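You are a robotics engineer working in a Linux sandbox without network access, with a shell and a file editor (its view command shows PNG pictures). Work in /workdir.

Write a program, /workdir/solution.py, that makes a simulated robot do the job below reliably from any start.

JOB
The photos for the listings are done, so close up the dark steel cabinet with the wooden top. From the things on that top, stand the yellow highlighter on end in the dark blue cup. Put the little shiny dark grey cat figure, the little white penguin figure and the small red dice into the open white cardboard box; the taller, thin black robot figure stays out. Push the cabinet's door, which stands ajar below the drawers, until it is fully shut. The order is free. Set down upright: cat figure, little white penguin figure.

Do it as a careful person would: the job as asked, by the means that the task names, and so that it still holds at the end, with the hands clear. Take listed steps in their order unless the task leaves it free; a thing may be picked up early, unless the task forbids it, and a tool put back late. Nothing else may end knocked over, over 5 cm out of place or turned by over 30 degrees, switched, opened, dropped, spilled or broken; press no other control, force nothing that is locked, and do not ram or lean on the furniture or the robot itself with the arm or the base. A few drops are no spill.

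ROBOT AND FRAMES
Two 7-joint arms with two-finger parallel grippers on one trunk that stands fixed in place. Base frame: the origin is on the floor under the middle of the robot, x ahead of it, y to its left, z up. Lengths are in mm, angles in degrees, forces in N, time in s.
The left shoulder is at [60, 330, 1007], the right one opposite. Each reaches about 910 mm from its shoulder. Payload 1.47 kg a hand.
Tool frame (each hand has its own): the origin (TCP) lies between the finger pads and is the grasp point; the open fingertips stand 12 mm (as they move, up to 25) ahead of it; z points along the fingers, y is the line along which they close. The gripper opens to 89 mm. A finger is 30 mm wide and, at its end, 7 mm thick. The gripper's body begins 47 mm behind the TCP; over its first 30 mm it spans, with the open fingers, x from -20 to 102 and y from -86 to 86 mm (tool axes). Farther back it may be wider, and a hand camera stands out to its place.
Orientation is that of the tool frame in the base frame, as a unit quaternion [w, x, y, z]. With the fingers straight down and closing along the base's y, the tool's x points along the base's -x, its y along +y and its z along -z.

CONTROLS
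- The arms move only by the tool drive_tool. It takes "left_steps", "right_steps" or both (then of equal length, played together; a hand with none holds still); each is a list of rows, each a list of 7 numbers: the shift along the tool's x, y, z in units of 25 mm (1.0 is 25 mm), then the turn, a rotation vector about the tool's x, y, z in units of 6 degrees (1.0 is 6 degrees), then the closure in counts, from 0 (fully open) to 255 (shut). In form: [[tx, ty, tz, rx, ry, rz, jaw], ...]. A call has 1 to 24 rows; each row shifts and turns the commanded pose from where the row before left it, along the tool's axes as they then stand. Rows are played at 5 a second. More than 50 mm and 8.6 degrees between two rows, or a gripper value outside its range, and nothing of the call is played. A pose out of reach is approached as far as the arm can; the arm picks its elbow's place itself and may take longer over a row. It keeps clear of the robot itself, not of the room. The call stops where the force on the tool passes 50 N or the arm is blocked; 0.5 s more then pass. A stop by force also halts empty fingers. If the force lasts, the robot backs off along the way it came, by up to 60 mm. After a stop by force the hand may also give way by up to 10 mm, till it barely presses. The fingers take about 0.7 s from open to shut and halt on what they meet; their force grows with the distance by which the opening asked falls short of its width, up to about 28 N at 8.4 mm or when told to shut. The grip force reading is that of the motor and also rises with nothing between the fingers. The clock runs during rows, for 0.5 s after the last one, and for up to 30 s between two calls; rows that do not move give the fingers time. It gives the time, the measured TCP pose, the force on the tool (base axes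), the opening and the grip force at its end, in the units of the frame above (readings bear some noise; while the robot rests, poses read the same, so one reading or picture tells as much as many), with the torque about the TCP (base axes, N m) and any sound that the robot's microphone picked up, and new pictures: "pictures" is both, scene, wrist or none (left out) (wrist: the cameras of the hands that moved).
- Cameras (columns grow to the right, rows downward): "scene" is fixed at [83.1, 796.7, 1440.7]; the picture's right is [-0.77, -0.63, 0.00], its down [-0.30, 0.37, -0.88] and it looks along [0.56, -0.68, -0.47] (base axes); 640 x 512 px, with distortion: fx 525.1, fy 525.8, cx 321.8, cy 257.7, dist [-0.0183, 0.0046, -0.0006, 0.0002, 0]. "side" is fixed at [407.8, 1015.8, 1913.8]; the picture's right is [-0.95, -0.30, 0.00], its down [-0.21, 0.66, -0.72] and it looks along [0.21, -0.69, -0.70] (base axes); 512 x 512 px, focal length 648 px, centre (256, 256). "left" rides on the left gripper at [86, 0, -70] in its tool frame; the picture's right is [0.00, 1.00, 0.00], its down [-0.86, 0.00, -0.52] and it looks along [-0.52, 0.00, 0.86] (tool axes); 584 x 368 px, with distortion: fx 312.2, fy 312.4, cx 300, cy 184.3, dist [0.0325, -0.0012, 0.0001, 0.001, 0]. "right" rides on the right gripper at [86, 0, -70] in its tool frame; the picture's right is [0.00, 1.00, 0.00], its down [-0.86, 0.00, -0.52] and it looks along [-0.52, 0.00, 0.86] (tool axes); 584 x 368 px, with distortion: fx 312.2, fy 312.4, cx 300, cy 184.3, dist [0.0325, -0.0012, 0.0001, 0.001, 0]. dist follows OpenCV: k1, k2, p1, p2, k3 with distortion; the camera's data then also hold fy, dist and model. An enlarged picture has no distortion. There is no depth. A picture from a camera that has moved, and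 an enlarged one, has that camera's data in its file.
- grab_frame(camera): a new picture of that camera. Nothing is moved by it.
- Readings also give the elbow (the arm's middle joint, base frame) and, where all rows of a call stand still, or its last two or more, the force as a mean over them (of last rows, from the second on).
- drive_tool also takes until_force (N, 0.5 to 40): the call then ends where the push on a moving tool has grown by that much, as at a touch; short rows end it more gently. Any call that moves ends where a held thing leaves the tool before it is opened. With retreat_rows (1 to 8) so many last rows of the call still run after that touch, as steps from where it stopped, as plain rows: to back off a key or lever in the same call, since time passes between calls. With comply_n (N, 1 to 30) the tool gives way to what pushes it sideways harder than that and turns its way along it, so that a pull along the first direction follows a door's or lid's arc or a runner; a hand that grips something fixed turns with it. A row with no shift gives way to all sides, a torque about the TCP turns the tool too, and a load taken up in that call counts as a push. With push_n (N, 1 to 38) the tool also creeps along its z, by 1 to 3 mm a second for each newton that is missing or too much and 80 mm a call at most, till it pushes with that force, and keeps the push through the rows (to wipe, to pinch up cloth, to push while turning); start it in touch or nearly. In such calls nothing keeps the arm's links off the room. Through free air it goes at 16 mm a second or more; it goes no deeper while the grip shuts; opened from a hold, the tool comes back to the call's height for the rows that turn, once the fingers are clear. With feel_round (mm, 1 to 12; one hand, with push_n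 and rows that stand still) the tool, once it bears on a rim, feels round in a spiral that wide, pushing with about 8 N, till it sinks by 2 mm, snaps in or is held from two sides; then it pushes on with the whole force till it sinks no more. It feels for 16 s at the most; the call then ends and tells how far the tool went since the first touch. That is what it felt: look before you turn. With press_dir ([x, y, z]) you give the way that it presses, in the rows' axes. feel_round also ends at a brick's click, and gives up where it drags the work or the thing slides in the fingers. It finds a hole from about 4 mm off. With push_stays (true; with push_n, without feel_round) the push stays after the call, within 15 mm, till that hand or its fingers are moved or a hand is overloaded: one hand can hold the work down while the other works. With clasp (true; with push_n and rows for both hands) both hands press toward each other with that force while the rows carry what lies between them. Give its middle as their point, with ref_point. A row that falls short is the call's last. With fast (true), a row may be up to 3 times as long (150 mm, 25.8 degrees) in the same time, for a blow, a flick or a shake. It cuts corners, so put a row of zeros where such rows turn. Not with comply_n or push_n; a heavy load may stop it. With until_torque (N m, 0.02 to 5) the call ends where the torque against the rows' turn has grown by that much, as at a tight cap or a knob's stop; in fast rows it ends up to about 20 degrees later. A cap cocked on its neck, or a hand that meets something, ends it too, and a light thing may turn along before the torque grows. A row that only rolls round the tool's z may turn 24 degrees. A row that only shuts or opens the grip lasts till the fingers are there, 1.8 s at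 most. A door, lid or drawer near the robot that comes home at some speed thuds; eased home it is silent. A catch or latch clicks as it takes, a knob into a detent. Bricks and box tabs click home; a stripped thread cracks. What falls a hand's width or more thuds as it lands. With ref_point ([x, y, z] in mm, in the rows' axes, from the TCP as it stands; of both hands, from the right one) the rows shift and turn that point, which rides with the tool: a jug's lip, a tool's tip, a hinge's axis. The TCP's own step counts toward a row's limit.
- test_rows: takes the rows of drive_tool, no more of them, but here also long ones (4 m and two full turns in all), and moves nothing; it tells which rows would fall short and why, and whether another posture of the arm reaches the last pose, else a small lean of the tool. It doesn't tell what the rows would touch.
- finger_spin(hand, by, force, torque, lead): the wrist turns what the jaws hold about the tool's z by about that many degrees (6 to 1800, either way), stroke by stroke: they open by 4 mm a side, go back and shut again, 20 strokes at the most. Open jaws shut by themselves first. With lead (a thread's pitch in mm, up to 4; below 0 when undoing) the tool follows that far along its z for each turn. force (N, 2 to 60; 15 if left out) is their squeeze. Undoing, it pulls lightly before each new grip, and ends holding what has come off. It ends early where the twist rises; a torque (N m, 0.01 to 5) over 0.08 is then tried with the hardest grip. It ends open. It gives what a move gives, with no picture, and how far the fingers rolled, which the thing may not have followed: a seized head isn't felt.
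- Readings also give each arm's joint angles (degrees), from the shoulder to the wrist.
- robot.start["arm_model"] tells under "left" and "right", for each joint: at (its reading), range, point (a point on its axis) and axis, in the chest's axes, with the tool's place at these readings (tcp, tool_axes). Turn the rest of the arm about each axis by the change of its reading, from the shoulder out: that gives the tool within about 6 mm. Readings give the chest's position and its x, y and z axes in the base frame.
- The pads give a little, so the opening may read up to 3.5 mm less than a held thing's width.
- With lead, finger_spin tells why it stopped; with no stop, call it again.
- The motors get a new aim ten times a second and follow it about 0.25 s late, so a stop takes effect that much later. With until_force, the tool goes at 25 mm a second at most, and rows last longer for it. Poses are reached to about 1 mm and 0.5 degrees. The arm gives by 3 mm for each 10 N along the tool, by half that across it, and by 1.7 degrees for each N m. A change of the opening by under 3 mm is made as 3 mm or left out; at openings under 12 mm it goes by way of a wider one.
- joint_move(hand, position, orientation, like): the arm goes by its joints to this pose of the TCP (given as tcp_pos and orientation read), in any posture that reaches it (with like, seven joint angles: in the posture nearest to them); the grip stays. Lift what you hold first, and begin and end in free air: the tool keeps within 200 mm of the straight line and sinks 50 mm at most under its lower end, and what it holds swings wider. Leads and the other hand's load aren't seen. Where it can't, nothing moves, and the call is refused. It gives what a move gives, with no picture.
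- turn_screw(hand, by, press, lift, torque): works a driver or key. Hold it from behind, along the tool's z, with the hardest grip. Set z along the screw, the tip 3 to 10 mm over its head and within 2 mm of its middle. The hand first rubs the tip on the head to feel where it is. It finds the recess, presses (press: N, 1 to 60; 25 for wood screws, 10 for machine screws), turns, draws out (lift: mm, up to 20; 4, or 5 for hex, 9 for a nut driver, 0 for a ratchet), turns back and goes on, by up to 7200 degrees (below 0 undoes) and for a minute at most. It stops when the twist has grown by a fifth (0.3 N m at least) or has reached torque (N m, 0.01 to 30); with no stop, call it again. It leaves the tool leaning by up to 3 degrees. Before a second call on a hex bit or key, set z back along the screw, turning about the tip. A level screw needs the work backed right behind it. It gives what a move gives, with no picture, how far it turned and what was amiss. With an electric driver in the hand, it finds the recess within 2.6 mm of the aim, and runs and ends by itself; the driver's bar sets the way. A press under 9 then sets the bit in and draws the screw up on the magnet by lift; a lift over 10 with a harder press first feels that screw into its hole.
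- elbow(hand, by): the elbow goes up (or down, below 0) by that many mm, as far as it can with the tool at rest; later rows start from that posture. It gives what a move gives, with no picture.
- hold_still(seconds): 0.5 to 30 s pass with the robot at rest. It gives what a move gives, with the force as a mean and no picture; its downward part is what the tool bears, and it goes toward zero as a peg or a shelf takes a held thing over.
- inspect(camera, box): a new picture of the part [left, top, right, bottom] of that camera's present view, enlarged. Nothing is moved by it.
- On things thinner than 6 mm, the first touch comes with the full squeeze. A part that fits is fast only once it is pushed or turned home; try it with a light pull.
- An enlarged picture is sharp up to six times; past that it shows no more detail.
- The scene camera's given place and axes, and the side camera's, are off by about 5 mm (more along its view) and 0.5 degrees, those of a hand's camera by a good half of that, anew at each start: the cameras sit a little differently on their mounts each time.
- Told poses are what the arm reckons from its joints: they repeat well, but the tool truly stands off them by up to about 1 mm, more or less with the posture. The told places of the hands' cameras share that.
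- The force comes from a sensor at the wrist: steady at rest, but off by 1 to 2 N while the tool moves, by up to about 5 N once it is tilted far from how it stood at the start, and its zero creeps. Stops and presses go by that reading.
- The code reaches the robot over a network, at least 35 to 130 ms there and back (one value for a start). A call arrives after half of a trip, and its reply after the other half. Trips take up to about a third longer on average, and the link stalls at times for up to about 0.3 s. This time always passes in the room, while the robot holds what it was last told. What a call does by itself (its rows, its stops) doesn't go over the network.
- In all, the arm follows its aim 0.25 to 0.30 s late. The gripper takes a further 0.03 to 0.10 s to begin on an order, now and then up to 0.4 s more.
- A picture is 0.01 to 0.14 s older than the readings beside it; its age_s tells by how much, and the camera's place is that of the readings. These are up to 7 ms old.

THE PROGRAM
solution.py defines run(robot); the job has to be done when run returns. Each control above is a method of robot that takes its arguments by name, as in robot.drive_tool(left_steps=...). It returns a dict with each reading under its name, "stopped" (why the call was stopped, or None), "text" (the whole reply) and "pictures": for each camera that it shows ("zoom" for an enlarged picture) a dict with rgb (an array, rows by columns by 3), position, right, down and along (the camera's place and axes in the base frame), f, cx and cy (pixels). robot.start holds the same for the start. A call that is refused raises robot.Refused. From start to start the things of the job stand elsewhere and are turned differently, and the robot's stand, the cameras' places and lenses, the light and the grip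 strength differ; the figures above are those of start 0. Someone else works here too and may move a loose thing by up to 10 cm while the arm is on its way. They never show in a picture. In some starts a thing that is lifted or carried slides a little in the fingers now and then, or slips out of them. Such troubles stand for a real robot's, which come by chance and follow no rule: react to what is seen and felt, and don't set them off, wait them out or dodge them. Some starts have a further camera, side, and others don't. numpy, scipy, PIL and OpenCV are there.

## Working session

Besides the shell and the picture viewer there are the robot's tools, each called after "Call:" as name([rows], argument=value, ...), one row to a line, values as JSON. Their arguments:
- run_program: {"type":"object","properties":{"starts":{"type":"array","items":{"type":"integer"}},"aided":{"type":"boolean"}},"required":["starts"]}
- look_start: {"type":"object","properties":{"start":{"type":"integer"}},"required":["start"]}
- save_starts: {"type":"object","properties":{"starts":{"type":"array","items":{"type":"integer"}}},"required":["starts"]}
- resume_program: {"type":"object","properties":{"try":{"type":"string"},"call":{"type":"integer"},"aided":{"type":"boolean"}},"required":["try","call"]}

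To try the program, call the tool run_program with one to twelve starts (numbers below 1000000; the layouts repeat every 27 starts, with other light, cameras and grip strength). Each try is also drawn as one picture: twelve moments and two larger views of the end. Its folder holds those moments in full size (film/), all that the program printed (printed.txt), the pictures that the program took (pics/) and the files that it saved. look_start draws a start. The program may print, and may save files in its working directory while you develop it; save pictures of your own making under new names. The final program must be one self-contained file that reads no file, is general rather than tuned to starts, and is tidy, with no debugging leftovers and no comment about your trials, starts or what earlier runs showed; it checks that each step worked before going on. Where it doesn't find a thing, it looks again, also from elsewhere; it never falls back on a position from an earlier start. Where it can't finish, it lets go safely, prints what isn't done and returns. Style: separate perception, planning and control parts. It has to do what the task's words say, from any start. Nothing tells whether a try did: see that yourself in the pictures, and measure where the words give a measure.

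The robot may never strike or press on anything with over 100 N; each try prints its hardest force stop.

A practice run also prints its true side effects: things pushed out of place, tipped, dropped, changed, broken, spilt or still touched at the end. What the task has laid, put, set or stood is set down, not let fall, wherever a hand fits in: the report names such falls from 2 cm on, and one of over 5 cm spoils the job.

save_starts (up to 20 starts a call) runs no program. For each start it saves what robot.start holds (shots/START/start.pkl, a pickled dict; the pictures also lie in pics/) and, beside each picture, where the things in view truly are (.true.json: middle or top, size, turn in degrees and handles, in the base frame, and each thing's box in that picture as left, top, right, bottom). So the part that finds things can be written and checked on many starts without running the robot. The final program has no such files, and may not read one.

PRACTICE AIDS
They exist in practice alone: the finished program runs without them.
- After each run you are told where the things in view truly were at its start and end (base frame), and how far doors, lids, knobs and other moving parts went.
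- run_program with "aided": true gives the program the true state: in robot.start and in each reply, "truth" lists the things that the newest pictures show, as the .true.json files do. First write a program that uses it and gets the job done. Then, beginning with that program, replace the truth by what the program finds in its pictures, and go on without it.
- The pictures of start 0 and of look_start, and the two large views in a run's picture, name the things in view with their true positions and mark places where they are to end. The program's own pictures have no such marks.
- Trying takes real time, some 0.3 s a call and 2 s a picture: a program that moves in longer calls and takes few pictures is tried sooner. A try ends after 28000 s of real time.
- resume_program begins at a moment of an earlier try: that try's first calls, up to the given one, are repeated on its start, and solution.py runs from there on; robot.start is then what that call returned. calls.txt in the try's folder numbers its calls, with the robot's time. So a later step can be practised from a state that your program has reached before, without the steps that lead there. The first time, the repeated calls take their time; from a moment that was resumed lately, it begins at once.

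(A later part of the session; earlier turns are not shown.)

```bash
cd /workdir && cat src/30_planning* src/32_paths*
```

```text
# ======================================================================================
# PLANNING
# ======================================================================================

# ---- Kinematics, for whole batches of postures at once.

def link_frames(hand, q):
    """Axes and origin (x, y, z, o) of each link for postures q of shape (n, 7)."""
    x, y, z = (np.tile(axis, (len(q), 1)) for axis in np.eye(3))
    origin, frames = np.tile(SHOULDER[hand], (len(q), 1)), []
    cosines, sines = np.cos(q.T)[..., None], np.sin(q.T)[..., None]
    for (twist, length, offset), c, s in zip(CHAIN, cosines, sines):
        if twist:
            y, z = twist * z, -twist * y
        origin = origin + length * x + offset * z
        x, y = c * x + s * y, c * y - s * x
        frames.append((x, y, z, origin))
    return np.array(frames).transpose(2, 0, 3, 1)


def tool_poses(frames):
    poses = np.tile(np.eye(4), (len(frames), 1, 1))
    poses[:, :3] = frames[:, 6]
    return moved(poses, FLANGE_TO_TCP * poses[:, :3, 2])


def tool_at(hand, q):
    return tool_poses(link_frames(hand, q[None]))[0]


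def arm_centres(hand, frames):
    """Centres (3, n, m) of the links' spheres."""
    owner, spheres = ARMS[hand]
    return np.einsum("nmij,mj->inm", frames[:, owner], np.c_[spheres[:, :3], np.ones(len(owner))]).astype(np.float32)


def arm_spheres(hand, q, gripper):
    """The spheres of an arm in one posture, with those given in its tool's frame."""
    centres = arm_centres(hand, link_frames(hand, q[None]))[:, 0].T
    return np.r_[np.c_[centres, ARMS[hand][1][:, 3]], placed(tool_at(hand, q), gripper)]


def solve_postures(hand, targets, q, rounds=30):
    """Least joint motion from q to the target poses, as the arm's own controller does it.

    Returns the postures and which of them reach their target inside the joint limits.
    """
    q, lever = q.copy(), 250.0
    todo, reached = np.arange(len(q)), np.zeros(len(q), bool)
    for _ in range(rounds):
        frames = link_frames(hand, q[todo])
        poses = tool_poses(frames)
        twist = Rotation.from_matrix(targets[todo, :3, :3] @ poses[:, :3, :3].transpose(0, 2, 1)).as_rotvec()
        error = np.c_[(targets[todo, :3, 3] - poses[:, :3, 3]) / lever, twist]
        reached[todo] = norm(error) < 5e-4
        keep = ~reached[todo]
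        todo, frames, poses, error = todo[keep], frames[keep], poses[keep], error[keep]
        if not len(todo):
            break
        axes, arms = frames[..., 2], (poses[:, None, :3, 3] - frames[..., 3]) / lever
        columns = np.concatenate([np.cross(axes, arms), axes], -1)
        damping = (1e-5 + 0.02 * norm(error) ** 2)[:, None, None] * np.eye(6)
        step = (columns @ np.linalg.solve(columns.transpose(0, 2, 1) @ columns + damping, error[..., None]))[..., 0]
        q[todo] += step / np.maximum(1, np.abs(step).max(1, keepdims=True) / 0.4)
        q[todo, 3] = np.minimum(q[todo, 3], JOINT_HIGH[3] + 0.05)
    return q, reached & within_limits(q)


def within_limits(q):
    return np.all((q > JOINT_LOW) & (q < JOINT_HIGH), -1)


def wrapped(angles):
    return (angles + np.pi) % (2 * np.pi) - np.pi


def fresh_postures(hand, targets, swivel):
    """Elbow-up postures for the targets, the elbow swung sideways by about `swivel` degrees."""
    wrist = targets[:, :3, 3] - 247 * targets[:, :3, 2] - SHOULDER[hand]
    q = np.tile(np.radians([0, 0, swivel, 70, 0, 50, 0.0]), (len(targets), 1))
    q[:, 0] = np.arctan2(wrist[:, 1], wrist[:, 0]) - 0.8 * np.radians(swivel)
    q[:, 1] = np.radians(15) - np.arctan2(wrist[:, 2] - 100, norm(wrist[:, :2]))
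    poses = tool_poses(link_frames(hand, q))
    relative = poses[:, :3, :3].transpose(0, 2, 1) @ targets[:, :3, :3]
    q[:, 6] = np.arctan2(relative[:, 1, 0] - relative[:, 0, 1], relative[:, 0, 0] + relative[:, 1, 1])
    q, _ = solve_postures(hand, targets, q)
    twisted = np.cos(q[:, 2]) < -0.2
    q[twisted, :3] = q[twisted, :3] * (1, -1, 1) + (np.pi, 0, np.pi)
    return solve_postures(hand, targets, wrapped(q), 1)


def wrist_distance(hand, targets):
    """Least distance of the wrist from the shoulder at these tool poses."""
    hub = targets[:, :3, 3] - 247 * targets[:, :3, 2] - SHOULDER[hand]
    along = np.sum(hub * targets[:, :3, 2], 1)
    return np.hypot(along, np.sqrt(np.maximum(norm(hub) ** 2 - along ** 2, 0)) - 76)


def blend(start, end, fractions):
    """Poses on the straight way from start to end."""
    fractions = np.asarray(fractions)[:, None]
    twist = Rotation.from_matrix(start[:3, :3].T @ end[:3, :3]).as_rotvec()
    poses = shift(*(start[:3, 3] + fractions * (end[:3, 3] - start[:3, 3])).T)
    poses[:, :3, :3] = start[:3, :3] @ Rotation.from_rotvec(fractions * twist).as_matrix()
    return poses


def pose_gap(a, b):
    """Distance and angle (degrees) between two poses."""
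    return norm(a[:3, 3] - b[:3, 3]), np.degrees(Rotation.from_matrix(a[:3, :3].T @ b[:3, :3]).magnitude())


# ---- Obstacles: functions that give the distance of points (3, ...) from them.

def in_frame(frame, points):
    """Coordinates of points in an upright frame."""
    (c, s), (ox, oy, oz) = frame[:2, 0].tolist(), frame[:3, 3].tolist()
    x, y = points[0] - ox, points[1] - oy
    return c * x + s * y, c * y - s * x, points[2] - oz


def block(frame, low, high):
    def distance(points):
        return np.sqrt(sum(np.maximum(np.abs(v - (a + b) / 2) - (b - a) / 2, 0) ** 2
                           for v, a, b in zip(in_frame(frame, points), low, high)))
    return distance


def box_walls(frame):
    def distance(points):
        x, y, z = in_frame(frame, points)
        x, y = np.abs(x) - (BOX_HALF[0] - BOX_WALL / 2), np.abs(y) - (BOX_HALF[1] - BOX_WALL / 2)
        aside = np.hypot(np.maximum(x, 0), np.maximum(y, 0)) - np.minimum(np.maximum(x, y), 0)
        return np.hypot(np.maximum(aside - BOX_WALL / 2, 0), np.maximum(z - BOX_HEIGHT, 0))
    return distance


def cup_wall(frame):
    def distance(points):
        x, y, z = in_frame(frame, points)
        radius = CUP_FOOT_RADIUS + (CUP_RIM_RADIUS - CUP_FOOT_RADIUS) * np.minimum(z / CUP_HEIGHT, 1) - CUP_WALL / 2
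        return np.hypot(np.maximum(np.abs(np.hypot(x, y) - radius) - CUP_WALL / 2, 0), np.maximum(z - CUP_HEIGHT, 0))
    return distance


def balls(spheres):
    spheres = spheres.tolist()

    def distance(points):
        nearest = np.inf
        for x, y, z, r in spheres:
            nearest = np.minimum(nearest, np.sqrt((points[0] - x) ** 2 + (points[1] - y) ** 2 + (points[2] - z) ** 2) - r)
        return nearest
    return distance


def door_blocks(cabinet, angle):
    frame = cabinet @ turn("z", -angle)
    return [block(frame, (0, -DOOR_WIDTH, DOOR_BOTTOM), (DOOR_THICKNESS, 0, DOOR_TOP)),
            block(frame, (-40, -600, 310), (0, -570, 480))]


def carried(poses, spheres):
    """Centres (3, n, m) of spheres that ride with each of the poses."""
    centres = poses[:, :3, :3].astype(np.float32) @ spheres[:, :3].T.astype(np.float32)
    return (centres + poses[:, :3, 3:].astype(np.float32)).transpose(1, 0, 2)


def least_gap(obstacles, centres, radii):
    gap = np.full(centres.shape[1], 1e3)
    for obstacle in obstacles:
        gap = np.minimum(gap, (obstacle(centres) - radii.astype(np.float32)).min(1))
    return gap


def gripper_gap(poses, opening, obstacles, enough=14.0):
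    """Clearance of the gripper, exact where it is under `enough`."""
    hull, fine = hull_spheres(opening), gripper_spheres(opening)
    centres, gap = carried(poses, hull), np.full(len(poses), enough)
    for obstacle in obstacles:
        near = np.flatnonzero((least_gap([obstacle], centres, hull[:, 3]) < gap) & (gap > 0))
        for part in np.array_split(near, len(near) // 1000 + 1):
            gap[part] = np.minimum(gap[part], least_gap([obstacle], carried(poses[part], fine), fine[:, 3]))
    return gap


def shortfall(value, wanted, least):
    """Cost that grows from 0 at `wanted` to 1 at `least`, and is infinite beyond it."""
    lack = np.maximum((wanted - value) / (wanted - least), 0)
    return np.where(lack > 1, np.inf, lack ** 2)


class Space:
    """The room as one arm has to mind it."""

    def __init__(self, world, hand, without=(), door=True):
        self.hand, self.cabinet = hand, world.cabinet
        other = other_hand(hand)
        self.partner = balls(arm_spheres(other, world.postures[other], hull_spheres(FULL_OPENING)) + (0, 0, 0, 20))
        self.stand = [block(np.eye(4), *corners) for corners in STAND]
        self.carcass = block(world.cabinet, *CARCASS)
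        self.obstacles = [block(world.cabinet, *corners) for corners in FIXTURES]
        cord = np.concatenate([beads((*a, TOP + 4), (*b, TOP + 4), 7, 25) for a, b in zip(CORD, CORD[1:])])
        self.obstacles.append(balls(placed(world.cabinet, cord)))
        if door:
            self.obstacles += door_blocks(world.cabinet, world.door_angle)
        if CUP not in world.things or BOX not in world.things:
            self.obstacles.append(block(world.cabinet, *UNSEEN_CLUTTER))
        for name, pose in world.things.items():
            if name not in without:
                self.obstacles.append(box_walls(pose) if name == BOX else cup_wall(pose) if name == CUP
                                      else balls(placed(pose, SHAPES[name].spheres)))

    def arm_gap(self, q):
        """Clearance of the arm from the room, the other arm and itself."""
        frames, (owner, spheres) = link_frames(self.hand, q), ARMS[self.hand]
        centres, radii, hull = arm_centres(self.hand, frames), spheres[:, 3], hull_spheres(60)
        hand = carried(tool_poses(frames), hull)
        free = owner > 0
        gap = least_gap(self.obstacles + self.stand + [self.carcass, self.partner], centres[..., free], radii[free])
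        gap = np.minimum(gap, least_gap(self.stand + [self.partner], hand, hull[:, 3]))
        for inner, outer, outer_radii, slack in ((owner < 3, hand, hull[:, 3], 0),
                                                 (owner < 2, centres[..., owner > 3], radii[owner > 3], 5),
                                                 (owner == 4, hand[..., :-3], hull[:-3, 3], 10)):
            apart = np.sqrt(np.sum((centres[..., inner, None] - outer[:, :, None]) ** 2, 0))
            gap = np.minimum(gap, (apart - radii[inner, None] - outer_radii).min((1, 2)) + slack)
        return gap

    def travel_gap(self, q, opening, load=None):
        """Clearance of the whole arm, with what it holds (spheres in the tool's frame)."""
        poses, obstacles = tool_poses(link_frames(self.hand, q)), self.obstacles + [self.carcass]
        gap = np.minimum(self.arm_gap(q), gripper_gap(poses, opening, obstacles, 30.0))
        if load is not None:
            centres = carried(poses, load)
            gap = np.minimum(gap, least_gap(obstacles + [self.partner], centres, load[:, 3]))
        return gap

    def postures(self, *stages):
        """Postures that follow each row of tool poses through the stages. Returns cost, first and last posture."""
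        count = len(stages[0])
        cost, first, last = np.full(count, np.inf), np.zeros((count, 7)), np.zeros((count, 7))
        for swivel in (0, 35, -35, 70, -70):
            todo = np.flatnonzero(cost > 0.3 + abs(swivel) / 100)
            if not len(todo):
                break
            start, ok = fresh_postures(self.hand, stages[0][todo], swivel)
            todo, start = todo[ok], start[ok]
            q, worst = start, np.zeros(len(todo))
            for stage in stages if len(todo) else ():
                q, ok = solve_postures(self.hand, stage[todo], q, 12)
                margin = np.degrees(np.minimum(q - JOINT_LOW, JOINT_HIGH - q)[:, [0, 1, 2, 4, 5, 6]].min(1))
                here = 2 * shortfall(self.arm_gap(q), 35, 10) + shortfall(margin, 20, 3)
                worst = np.maximum(worst, np.where(ok, here, np.inf))
            worst += abs(swivel) / 200
            better = worst < cost[todo]
            cost[todo[better]], first[todo[better]], last[todo[better]] = worst[better], start[better], q[better]
        return cost, first, last


# ---- Free paths in joint space.

JOINT_SWEEP = np.array([700, 700, 500, 500, 250, 280, 110.0])  # mm that a radian of each joint may move the hand


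def between(a, b, step=12.0):
    return np.linspace(a, b, int(norm((b - a) * JOINT_SWEEP) / step) + 2)


def free_path(space, start, goal, opening, load=None):
    """Postures whose straight connections lead from start to goal with room to spare, or None.

    A load is kept low over the top, so that it would not fall far.
    """
    ends = np.array([start, goal])
    end_gaps = space.travel_gap(ends, opening, load)
    end_spots = apply(np.linalg.inv(space.cabinet), tool_poses(link_frames(space.hand, ends))[:, :3, 3])

    def is_free(q, room, headroom):
        from_ends = norm((q[:, None] - ends) * JOINT_SWEEP)
        needed = np.minimum(room, (np.minimum(end_gaps, room) - 1.5 + 0.04 * from_ends).min(1))
        free = space.travel_gap(q, opening, load) > needed
        if load is not None:
            spots = apply(np.linalg.inv(space.cabinet), tool_poses(link_frames(space.hand, q))[:, :3, 3])
            free &= (spots[:, 0] > min(end_spots[:, 0].min() - 8, 50)) & (spots[:, 2] < end_spots[:, 2].max() + headroom)
        return free

    random = np.random.default_rng(0)
    for room, headroom in ((22, 60), (14, 120), (9, 300)):
        def leg_is_free(a, b):
            q = between(a, b)
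            return is_free(q[::6], room, headroom).all() and is_free(q, room, headroom).all()

        if leg_is_free(start, goal):
            return [start, goal]
        stops = np.concatenate([raised_postures(space.hand, start, goal), tucked_postures(space.hand, start, goal),
                                scattered_postures(random, start, goal)])
        stops = stops[is_free(stops, room + 4, headroom)]
        path = shortest_route(np.r_[ends, stops], leg_is_free)
        if path is not None:
            return straightened(path, leg_is_free)
    return None


def raised_postures(hand, start, goal):
    """Stops above and around the straight way of the tool."""
    fractions, dx, dy, dz = grid(np.linspace(0, 1, 5), (-60, 0, 60), (-60, 0, 60), (0, 45, 110))
    targets = moved(blend(tool_at(hand, start), tool_at(hand, goal), fractions), np.c_[dx, dy, dz])
    q, ok = solve_postures(hand, targets, start + fractions[:, None] * (goal - start))
    return q[ok]


def tucked_postures(hand, start, goal):
    """Stops with the arm partly or wholly folded up over its shoulder."""
    along, folded, swung = grid(np.linspace(0, 1, 9), np.linspace(0, 1, 6), np.radians([-20, 0, 20]))
    q = start + along[:, None] * (goal - start)
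    q[:, 1:6] += folded[:, None] * (PARKED[hand] - q)[:, 1:6]
    q[:, 0] += swung
    return q[within_limits(q)]


def scattered_postures(random, start, goal, count=500):
    spread = random.uniform(0.05, 0.7, (count, 1)) * random.normal(size=(count, 7))
    q = start + random.uniform(0, 1, (count, 1)) * (goal - start) + spread
    return q[within_limits(q)]


def shortest_route(stops, leg_is_free, most_checks=250):
    """Shortest way from stop 0 to stop 1; legs are only checked once they lie on it."""
    length = norm((stops[:, None] - stops) * JOINT_SWEEP)
    cost, checked = length + length ** 2 / 150 + 20, set()
    while len(checked) < most_checks:
        _, before = dijkstra(np.where(np.isfinite(cost), cost, 0), indices=0, return_predecessors=True)
        if before[1] < 0:
            return None
        route = [1]
        while route[0]:
            route.insert(0, before[route[0]])
        for leg in zip(route, route[1:]):
            if leg not in checked:
                checked.add(leg)
                if not leg_is_free(*stops[list(leg)]):
                    cost[leg] = cost[leg[::-1]] = np.inf
                    break
        else:
            return list(stops[route])
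    return None


def straightened(path, leg_is_free):
    """The path without the stops that it does not need."""
    kept = [0]
    while kept[-1] < len(path) - 1:
        kept.append(next(i for i in range(len(path) - 1, 0, -1) if i == kept[-1] + 1 or leg_is_free(path[kept[-1]], path[i])))
    return [path[i] for i in kept]
```

```bash
cd /workdir && cat src/34_grasps* src/36_door*
```

```text
# ---- Grips and set-downs.

# Ways to hold a thing: the tool's pose in its frame, the height of the pinched point on its axis and a cost;
# with the opening that lets it go.
Grips = namedtuple("Grips", "tool height cost release")
# Ways to stand at a thing: its pose, the tool's poses from there up into free air, the index of the grip,
# the jaws' opening, a cost, and the arm's postures below and above.
Stances = namedtuple("Stances", "thing way grip opening cost low high")
Move = namedtuple("Move", "name hand grip takes rest cost")
WAY_STEPS = np.array([0, 0.12, 0.3, 0.6, 1])
RELAY_COST = 3.0


def select(rows, index):
    return type(rows)(*(field[index] for field in rows))


def ranked(*parts):
    """The feasible stances of all parts, the cheapest first."""
    every = Stances(*map(np.concatenate, zip(*parts)))
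    return select(every, np.argsort(every.cost)[:np.isfinite(every.cost).sum()])


def grip_at(height, angle, pad_x, pad_z):
    """Tool pose in a thing's frame: the axis point at `height` lies at (pad_x, pad_z) between the pads."""
    return shift(z=height) @ leaning(angle) @ shift(-pad_x, 0, -pad_z)


def low_pad_point(tilt, height):
    """Middle of the leaning pad at `height` above its lowest corner."""
    c, s = np.cos(np.radians(tilt)), abs(np.sin(np.radians(tilt)))
    back, front = -height * s / c, min(height * c / max(s, 1e-6), (2 * PAD_HALF_WIDTH - height * s) / c)
    ahead = (back + front) / 2
    x = -PAD_HALF_WIDTH + height * s + ahead * c
    return (x if tilt >= 0 else -x), fingertip(16) - height * c + ahead * s


def grips_for(name):
    shape, grips, tilts = SHAPES[name], [], (0, 15, 25, 34, 41, 48, 55)
    for tilt, rise in product(tilts, (0, 4.5) if name == DICE else ()):
        tool = grip_at(9.5 + rise, tilt, *low_pad_point(tilt, 8.0))
        grips.append((tool, 9.5, rise / 5 + 0.4 * (tilt / 45) ** 2))
    for tilt, (rank, height) in product(tilts, enumerate(shape.standing_holds)):
        tool = grip_at(height, tilt, -8 * min(1, tilt / 25), fingertip(16) - 8)
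        grips.append((tool, height, 0.33 * rank + 0.4 * (tilt / 45) ** 2))
    for height, tilt, side in product(shape.lying_holds, (-38, -20, 0, 20, 35, 48, 60), (-90, 90)):
        tool = grip_at(height, tilt + side, *low_pad_point(tilt, shape.lying_height - 1.0))
        cost = 2.0 * (height < PEN_CAP) if name == PEN else 1.0 + 1.5 * (tilt < -30) + 4.0 * (height > shape.length / 2)
        grips.append((tool, height, cost))
    return Grips(*map(np.array, zip(*grips)), shape.release_opening)


def single_grip(tool, release):
    return Grips(tool[None], None, np.zeros(1), release)


def look_alikes(name, pose):
    """Poses of a resting thing that are all the same to the jaws."""
    if name in FIGURES and is_upright(pose):
        return pose @ turn("z", np.arange(0, 360, 10))
    return pose @ turn("z", np.arange(0, 360, 90 if name == DICE else 180))


def ways_up(hand, name, things, tools, lift):
    """Tool poses that rise by `lift`; near the end of the arm's reach they swing back about the thing's foot."""
    ends = np.einsum("nij,ej->nei", things[:, :3], [(0, 0, 0, 1), (0, 0, SHAPES[name].length, 1)])
    foot = np.where(np.abs(things[:, 2:3, 2]) > 0.5, ends[np.arange(len(ends)), ends[..., 2].argmin(1)], ends.mean(1))
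    outward = heading(foot - SHOULDER[hand])
    frame = shift(*foot.T) @ turn("z", outward)
    local = turn("z", -outward) @ moved(tools, -foot)
    swing = np.clip(0.25 * (wrist_distance(hand, moved(tools, lift)) - 600), 0, 25)
    return np.stack([moved(frame @ turn("y", -swing * f ** 2) @ local, f * lift) for f in WAY_STEPS], 1)


def stances(space, name, things, grip, cost, grips, opening, floor, lift, group=0, tries=24):
    """The best few stances for each grip and group, out of the thing's candidate poses with the given grips."""
    tools, cost = things @ grips.tool[grip], cost.astype(float)
    reach, group = wrist_distance(space.hand, tools), grip + len(grips.cost) * np.broadcast_to(group, grip.shape)
    cost += 1.5 * shortfall(-reach, -590, -MOST_WRIST_DISTANCE) + shortfall(reach, 280, 170)
    keep = np.flatnonzero(np.isfinite(cost) & (tools[:, 2, 2] < -0.2))

    def narrowed(extra):
        cost[keep] += extra
        return keep[np.isfinite(cost[keep])]

    for spheres, wanted, least in ((pad_spheres(16)[::7], 0.1, 0.0), (housing_spheres(opening), 10, 4)):
        heights = tools[keep, 2, :3] @ spheres[:, :3].T + tools[keep, 2, 3:] - spheres[:, 3]
        keep = narrowed(shortfall(heights.min(1) - floor, wanted, least))
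    keep = narrowed(2.5 * shortfall(gripper_gap(tools[keep], opening, space.obstacles), 12, 3))
    keep = best_of_groups(keep, cost, group, 3 * tries)
    way = ways_up(space.hand, name, things[keep], tools[keep], lift(things[keep], tools[keep]))
    gaps = gripper_gap(way.reshape(-1, 4, 4), opening, space.obstacles).reshape(-1, len(WAY_STEPS))
    total = cost[keep] - 2.5 * shortfall(gaps[:, 0], 12, 3) + 2.5 * shortfall(gaps.min(1), 12, 3)
    spheres, held = SHAPES[name].spheres, way @ np.linalg.inv(grips.tool[grip[keep]])[:, None]
    room = least_gap(space.obstacles, carried(held.reshape(-1, 4, 4), spheres), spheres[:, 3]).reshape(gaps.shape)
    total += shortfall(room.min(1) - np.minimum(room[:, 0], 8), 0, -4)
    best = best_of_groups(np.flatnonzero(np.isfinite(total)), total, group[keep], tries)
    extra, low, high = space.postures(way[best, 0], way[best, -2], way[best, -1])
    chosen = keep[best]
    return ranked(Stances(things[chosen], way[best], grip[chosen], np.full(len(best), opening), total[best] + extra, low, high))


def best_of_groups(index, cost, group, count):
    index = index[np.lexsort((cost[index], group[index]))]
    rank = np.arange(len(index)) - np.searchsorted(group[index], group[index])
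    return index[rank < count]


def straight_up(_, tools):
    """Offsets that lift the tools, drawing leaning ones back a little."""
    return 74 * (UP - 0.3 * tools[:, :3, 2] * (1, 1, 0))


def out_of_cup(things, _):
    """Offsets that draw the highlighter out with its lower end well inside the rim."""
    axis = things[:, :3, 2] * np.sign(things[:, 2:3, 2])
    return 124 * (UP + 0.4 * axis * (1, 1, 0))


def takes(world, space, name, grips):
    """Stances that pick the thing up.

    Jaws that close askew on the dice or the highlighter turn it about the pinched point. On a thing that
    lies, they may also close a little rolled about its axis.
    """
    pose, alike = world.things[name], look_alikes(name, world.things[name])
    boxed, spheres, found = name in world.contents(BOX), SHAPES[name].spheres, []
    opening, floor = SHAPES[name].take_opening - 6 * boxed, TOP + BOX_FLOOR * boxed
    choices = [((0,), opening)] if name in FIGURES else [((-24, -12, 0, 12, 24), opening), ((-56, -45, -34, 34, 45, 56), opening + 20)]
    for angles, width in choices:
        rolls = (0, -11, 11) if width == opening and not is_upright(pose) else (0,)
        which, grip, askew, roll = grid(np.arange(len(alike)), np.arange(len(grips.cost)), angles, rolls)
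        pinched = pose[:3, 3] + grips.height[grip, None] * pose[:3, 2]
        things = shift(*pinched.T) @ shift(z=np.abs(roll) / 5) @ turn("z", askew) @ moved(alike[which] @ turn("z", roll), -pinched)
        room = least_gap(space.obstacles, carried(things, spheres), spheres[:, 3])
        cost = np.abs(roll) / 5 + np.where(askew == 0, 0, (np.abs(askew) / 22) ** 1.5 + shortfall(room, 10, 2))
        found.append(stances(space, name, things, grip, cost, grips, width, floor, straight_up))
    return ranked(*found)


def fall_cost(height):
    """Cost of letting a thing go above its floor, where the hand does not fit any lower."""
    return height / 7 + 4.0 * (height > 18)


def box_puts(world, space, name, grips):
    """Stances that set the thing down in the box, a few for each part of its floor. A far box is searched more finely."""
    box, spheres = world.things[BOX], SHAPES[name].spheres
    distance = norm(box[:3, 3] - SHOULDER[space.hand])
    step, yaws = (5, np.arange(-56, 57, 8)) if distance > 780 else (10, np.arange(-90, 91, 15))
    spots = np.c_[tuple(grid(np.arange(-60, 61, step), np.arange(-40, 41, step), [0]))]
    spot, yaw, drop = grid(np.arange(len(spots)), yaws, (0, 6, 12, 17, 26) if name == DICE else (0,))
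    x, y, _ = apply(box, spots[spot]).T
    things = shift(x, y, TOP + BOX_FLOOR + drop) @ turn("z", yaw + heading(box[:3, 3] - SHOULDER[space.hand]))
    cost = fall_cost(drop) + 2 * shortfall(least_gap(space.obstacles, carried(things, spheres), spheres[:, 3]), 16, 6)
    part = np.unique(np.floor(spots / (3 * step)), axis=0, return_inverse=True)[1].ravel()
    which, grip = grid(np.flatnonzero(np.isfinite(cost)), np.arange(len(grips.cost)))
    leaning_away = turn("z", np.where(grips.tool[:, 0, 2] < -0.1, 180, 0))
    return stances(space, name, things[which] @ leaning_away[grip], grip, cost[which], grips, grips.release,
                   TOP + BOX_FLOOR, straight_up, part[spot[which]], tries=1)


def cup_puts(world, space, grips):
    """Stances that stand the highlighter in the cup, on either end."""
    shape, wall = SHAPES[PEN], [cup_wall(np.eye(4))]
    flip, lean, foot, drop = grid((0, 1), np.arange(-24, 25, 4), np.arange(-20, 21, 4), (0, 4, 8, 12, 16, 24))
    ends = np.array([np.eye(4), shift(z=shape.length) @ turn("y", 180)])
    rim_of_cap = 8 * np.abs(np.sin(np.radians(lean))) * (1 - flip)
    inside = shift(foot, 0, CUP_FLOOR + drop + rim_of_cap) @ turn("y", lean) @ ends[flip]
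    cost = fall_cost(drop) + (lean / 30) ** 2 + (foot / 25) ** 2
    cost += shortfall(least_gap(wall, carried(inside, shape.spheres), shape.spheres[:, 3]), 10, 3)
    which, grip = grid(np.flatnonzero(np.isfinite(cost)), np.arange(len(grips.cost)))
    tools = inside[which] @ grips.tool[grip]
    fit = cost[which] + 2.5 * shortfall(gripper_gap(tools, grips.release, wall), 12, 3)
    best = best_of_groups(np.flatnonzero(np.isfinite(fit)), fit, 100 * grip + lean[which], 1)
    pick, yaw = grid(best, np.arange(0, 360, 12))
    things = shift(*world.things[CUP][:3, 3]) @ turn("z", yaw) @ inside[which[pick]]
    return stances(space, PEN, things, grip[pick], cost[which[pick]], grips, grips.release, TOP + CUP_FLOOR, out_of_cup)


def goal_puts(world, space, name, grips):
    return cup_puts(world, space, grips) if name == PEN else box_puts(world, space, name, grips)


def free_spots(world, name, count=7):
    """Roomy spots on the top, apart from each other, where a thing can be put down in between."""
    x, y = grid(np.arange(90, 280, 20), np.arange(-200, 320, 20))
    spots = apply(world.cabinet, np.c_[x, y, np.full(len(x), TOP + 20)])
    room = least_gap(Space(world, HANDS[0], without=(name,)).obstacles, spots.T[..., None], np.zeros(1))
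    left, right = (norm(spots - SHOULDER[hand]) for hand in HANDS)
    score = np.minimum(room, 110) - 0.15 * np.abs(left - 600) - 0.1 * np.maximum(right - 700, 0) * (right.min() < 700)
    score -= 0.8 * np.maximum(150 - x, 0)
    score[(room < SHAPES[name].length / 2 + 25) | world.is_within(BOX, spots)] = -np.inf
    chosen = []
    while len(chosen) < count and np.isfinite(score.max()):
        chosen.append(spots[score.argmax()])
        score[norm(spots - chosen[-1]) < 65] = -np.inf
    return chosen


def lying_rests(world, name):
    return [lying_pose(name, x, y, direction) for x, y, _ in free_spots(world, name) for direction in range(0, 360, 30)]


def upright_rests(world, name):
    turns = {PEN: (), DICE: (0, 30, 60)}.get(name, (0,))
    return [shift(x, y, TOP) @ turn("z", yaw) for x, y, _ in free_spots(world, name) for yaw in turns]


def top_puts(space, name, rests, grips):
    """Stances at the resting poses, and the index of each one's pose."""
    alike = [look_alikes(name, pose) for pose in rests]
    things, owner = np.concatenate(alike), np.repeat(np.arange(len(rests)), [len(poses) for poses in alike])
    which, grip = grid(np.arange(len(things)), np.arange(len(grips.cost)))
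    opening = max(SHAPES[name].take_opening, grips.release)
    found = stances(space, name, things[which], grip, np.zeros(len(grip)), grips, opening, TOP, straight_up, owner[which], tries=2)
    index = {pose.tobytes(): i for pose, i in zip(things, owner)}
    return found, np.array([index[pose.tobytes()] for pose in found.thing], int)


def cheapest(found, grips, rows=0, row_count=1):
    """Least cost of the stances for each row and grip."""
    cost = np.full((row_count, len(grips.cost)), np.inf)
    np.minimum.at(cost, (rows, found.grip), found.cost)
    return cost


def plan_move(world, name):
    """The next pick and place on the cheapest way to the thing's goal, by way of rests on the top if need be."""
    grips = grips_for(name)
    grip_costs = np.tile(grips.cost, len(HANDS))
    spaces = [Space(world.with_idle_arm_parked(hand), hand, without=(name,)) for hand in HANDS]
    take = [takes(world, space, name, grips) for space in spaces]
    first = np.concatenate([cheapest(found, grips)[0] for found in take]) + grip_costs
    direct = np.concatenate([cheapest(goal_puts(world, space, name, grips), grips)[0] for space in spaces])
    onward, relayed = direct, None
    rests = upright_rests(world, name) + ([] if is_upright(world.things[name]) else lying_rests(world, name))
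    if rests and (first + direct).min() > first.min() + RELAY_COST + direct.min():
        puts = [top_puts(space, name, rests, grips) for space in spaces]
        at_rest = np.concatenate([cheapest(found, grips, rows, len(rests)) for found, rows in puts], 1)
        for _ in range(2):
            relayed = at_rest + RELAY_COST + (at_rest + grip_costs + onward).min(1, keepdims=True)
            onward = np.minimum(direct, relayed.min(0))
    best = (first + onward).argmin()
    if not np.isfinite(first[best] + onward[best]):
        return None
    side, grip = divmod(best, len(grips.cost))
    rest = rests[relayed[:, best].argmin()] if onward[best] < direct[best] else None
    return Move(name, HANDS[side], grips.tool[grip], select(take[side], take[side].grip == grip), rest, first[best] + onward[best])


def plan_fetch(world, name):
    """A move that only brings a lying figure out to a free spot, pinched at its middle from whichever side has room."""
    pose, shape, moves = world.things[name], SHAPES[name], []
    yaw, tilt, along = grid(np.arange(0, 360, 10), (0, 12, 24, 36, 48, 58), (-6, 0, 6))
    pad_x, pad_z = np.transpose([low_pad_point(angle, shape.lying_height - 1.5) for angle in tilt])
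    tools = shift(*middle(name, pose)) @ turn("z", yaw) @ shift(along) @ leaning(tilt) @ shift(-pad_x, 0, -pad_z)
    grips = Grips(np.linalg.inv(pose) @ tools, None, np.abs(along) / 4 + tilt / 60, None)
    floor, rests = TOP + BOX_FLOOR * (name in world.contents(BOX)), lying_rests(world, name)
    for hand in HANDS if rests else ():
        space, found = Space(world.with_idle_arm_parked(hand), hand, without=(name,)), []
        for opening in range(30, 71, 8):
            cost = grips.cost + shortfall(gripper_gap(tools, opening, [balls(placed(pose, shape.spheres))]), 6, 1.5)
            found.append(stances(space, name, np.tile(pose, (len(cost), 1, 1)), np.arange(len(cost)), cost, grips, opening, floor, straight_up))
        found = ranked(*found)
        for best in range(min(4, len(found.cost))):
            grip = grips.tool[found.grip[best]]
            puts, rows = top_puts(space, name, rests, single_grip(grip, found.opening[best]))
            if len(rows):
                moves.append(Move(name, hand, grip, select(found, [best]), rests[rows[0]], found.cost[best] + puts.cost[0]))
    return min(moves, key=lambda move: move.cost, default=None)


def safe_lift(world, move, take, way):
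    """The way up after the grip. A thing near the top's front edge is brought inward first, where there is room."""
    space, spheres = Space(world, move.hand, without=(move.name,)), SHAPES[move.name].spheres
    from_edge = apply(np.linalg.inv(world.cabinet), middle(move.name, take.thing))[0]
    for inward in np.arange(110 - from_edge, 10, -20):
        stops = np.r_[moved(way[:1], 6 * UP), moved(way[1:], inward * world.cabinet[:3, 0])]
        poses = np.concatenate([blend(a, b, np.linspace(0, 1, 8)) for a, b in zip(stops, stops[1:])])
        q, reached = solve_postures(move.hand, poses, np.tile(take.low, (len(poses), 1)))
        room = least_gap(space.obstacles, carried(poses @ np.linalg.inv(move.grip), spheres), spheres[:, 3])
        if reached.all() and min(room.min(), gripper_gap(poses, 25, space.obstacles).min(), space.arm_gap(q).min()) > 10:
            return stops
    return way


def hindrance(name, poses, later):
    """What it costs each of the later stances if the thing stands at each of the poses."""
    spheres, way = SHAPES[name].spheres, later.way.reshape(-1, 4, 4)
    costs = []
    for pose in poses:
        gaps = gripper_gap(way, later.opening[0], [balls(placed(pose, spheres))]).reshape(len(later.cost), -1)
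        apart = norm((later.thing[:, :3, 3] - pose[:3, 3])[:, :2])
        costs.append(2.5 * shortfall(gaps.min(1), 12, 3) + 2 * shortfall(apart, 42, 29))
    return np.minimum(costs, 30)


def later_puts(world, name, count=60):
    """The best stances for a thing that goes into the box later on."""
    grips, found = grips_for(name), []
    for hand in HANDS:
        some = box_puts(world, Space(world.with_idle_arm_parked(hand), hand, without=(name,)), name, grips)
        found.append(some._replace(cost=some.cost + grips.cost[some.grip]))
    found = ranked(*found)
    spot = np.unique(np.round(found.thing[:, :2, 3] / 15), axis=0, return_inverse=True)[1].ravel()
    return select(found, np.sort(best_of_groups(np.arange(len(spot)), found.cost, spot, 2))[:count])


def plan_puts(world, move, release, rests):
    """Stances that set the held thing down, the best first: at one of the rests, or without any at its goal.

    In the box they leave room for the things that are still to come.
    """
    space, name = Space(world, move.hand), move.name
    grips = single_grip(move.grip, release)
    if rests:
        found, _ = top_puts(space, name, rests, grips)
        return ranked(found._replace(cost=found.cost + RELAY_COST * (found.thing[:, 2, 2] < 0.9)))
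    found = goal_puts(world, space, name, grips)
    if name == PEN or not len(found.cost):
        return found
    later = [(other, later_puts(world, other)) for other in (DICE, *FIGURES) if other != name and not world.is_stowed(other)]
    later = [(other, puts) for other, puts in later if len(puts.cost)]
    future = [puts.cost + hindrance(name, found.thing, puts) for _, puts in later]
    if len(later) == 2:
        (second, second_puts), (_, third_puts) = later
        future = [future[0] + (future[1][:, None] + hindrance(second, second_puts.thing, third_puts)).min(2)]
    return ranked(found._replace(cost=found.cost + sum(cost.min(1) for cost in future)))


# ---- Pushing the door, and places to look from.

# A way to push the door: the hand, its posture high above the door, the tool's poses from there down to
# a stand-off in front of the door, and its poses with the fingertips on the door as that swings shut.
Push = namedtuple("Push", "hand posture descent swing")
DOOR_STAND_OFF = 35.0


def door_pushes(world):
    """Ways to push the door shut with the fingertips near its top edge, the best first."""
    radius, height, tilt, steeper, yaw, roll = grid(np.arange(220, 541, 40), (572, 550), (25, 35, 45, 55, 65), (0, 15, 30, 45),
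                                                    np.arange(-60, 61, 20), (0, 90, 180, 270))
    pads, housing, swing = pad_spheres(0), housing_spheres(0), []
    cost = ((500 - radius) / 300) ** 2 + (yaw / 70) ** 2 + (tilt / 60) ** 2 + steeper / 60
    cost[tilt - steeper < 10] = np.inf
    for ajar in np.linspace(1, 0, 6):
        contact = shift(0, -radius, height) @ turn("z", yaw) @ leaning(tilt - ajar * steeper) @ turn("z", roll)
        contact[:, 0, 3] -= (carried(contact, pads)[0] + pads[:, 3]).max(1)
        swing.append(world.cabinet @ turn("z", -ajar * world.door_angle) @ contact)
        if ajar in (0, 1):
            cost += shortfall(least_gap(door_blocks(np.eye(4), 0), carried(contact, housing), housing[:, 3]), 8, 3)
    outward = -DOOR_STAND_OFF * (world.cabinet @ turn("z", -world.door_angle))[:3, 0]
    descent = [moved(swing[0], outward + rise * UP) for rise in (420, 280, 180, 90, 0)]
    stages, found = descent + swing, []
    over_door = block(world.cabinet, (-5, -1300, DOOR_TOP), CARCASS[1])
    for hand in HANDS:
        space = Space(world.with_idle_arm_parked(hand), hand, door=False)
        reach = np.array([wrist_distance(hand, stage) for stage in stages])
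        total, least = cost + shortfall(-reach.max(0), -580, -635), np.full(len(cost), 35.0)
        for stage in stages[::-1]:
            keep = np.flatnonzero(np.isfinite(total) & (least > 16))
            least[keep] = np.min([least[keep], gripper_gap(stage[keep], 0, space.obstacles + space.stand, 35.0),
                                  gripper_gap(stage[keep], 0, [over_door], 35.0) + 10], 0)
        total += shortfall(least, 35, 16)
        keep = np.argsort(total)[:min(500, np.isfinite(total).sum())]
        extra, _, postures = space.postures(*(stage[keep] for stage in stages[::-1]))
        unfolding = norm((postures - PARKED[hand]) * JOINT_SWEEP) / 2500
        for i, c, q in zip(keep, total[keep] + extra + unfolding, postures):
            if np.isfinite(c):
                found.append((c, Push(hand, q, [stage[i] for stage in descent], [stage[i] for stage in swing])))
    return [push for _, push in sorted(found, key=lambda pair: pair[0])]


def viewpoints(space, target, distance, slant, aside=0.0, raised=0.0):
    """Postures in which the hand's camera looks at the target, the best first.

    The camera is to be about `distance` away, with the target `slant` degrees from straight below it and `raised`
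    degrees above the picture's middle. It faces away from the shoulder, turned by about `aside` degrees.
    """
    outward = heading(target - SHOULDER[space.hand])
    yaw, lean, scale = grid(np.arange(-100, 101, 20), np.arange(-30, 66, 10), (0.85, 1, 1.2, 1.5))
    aim = CAMERA_PLACE + distance * scale[:, None] * turn("y", raised - CAMERA_TILT)[:3, 2]
    tools = shift(*target) @ turn("z", outward + yaw) @ leaning(lean + CAMERA_TILT - raised) @ shift(*-aim.T)
    cost = ((yaw - aside) / 35) ** 2 + ((lean - slant) / 15) ** 2 + (np.log(scale) / 0.2) ** 2
    reach = wrist_distance(space.hand, tools)
    cost += shortfall(-reach, -590, -635) + shortfall(reach, 280, 190)
    keep = np.flatnonzero(np.isfinite(cost))
    cost[keep] += 2 * shortfall(gripper_gap(tools[keep], FULL_OPENING, space.obstacles + [space.carcass], 50.0), 50, 25)
    keep = np.argsort(cost)[:min(40, np.isfinite(cost).sum())]
    extra, postures, _ = space.postures(tools[keep])
    return postures[np.argsort(cost[keep] + extra)[:np.isfinite(extra).sum()]]
```

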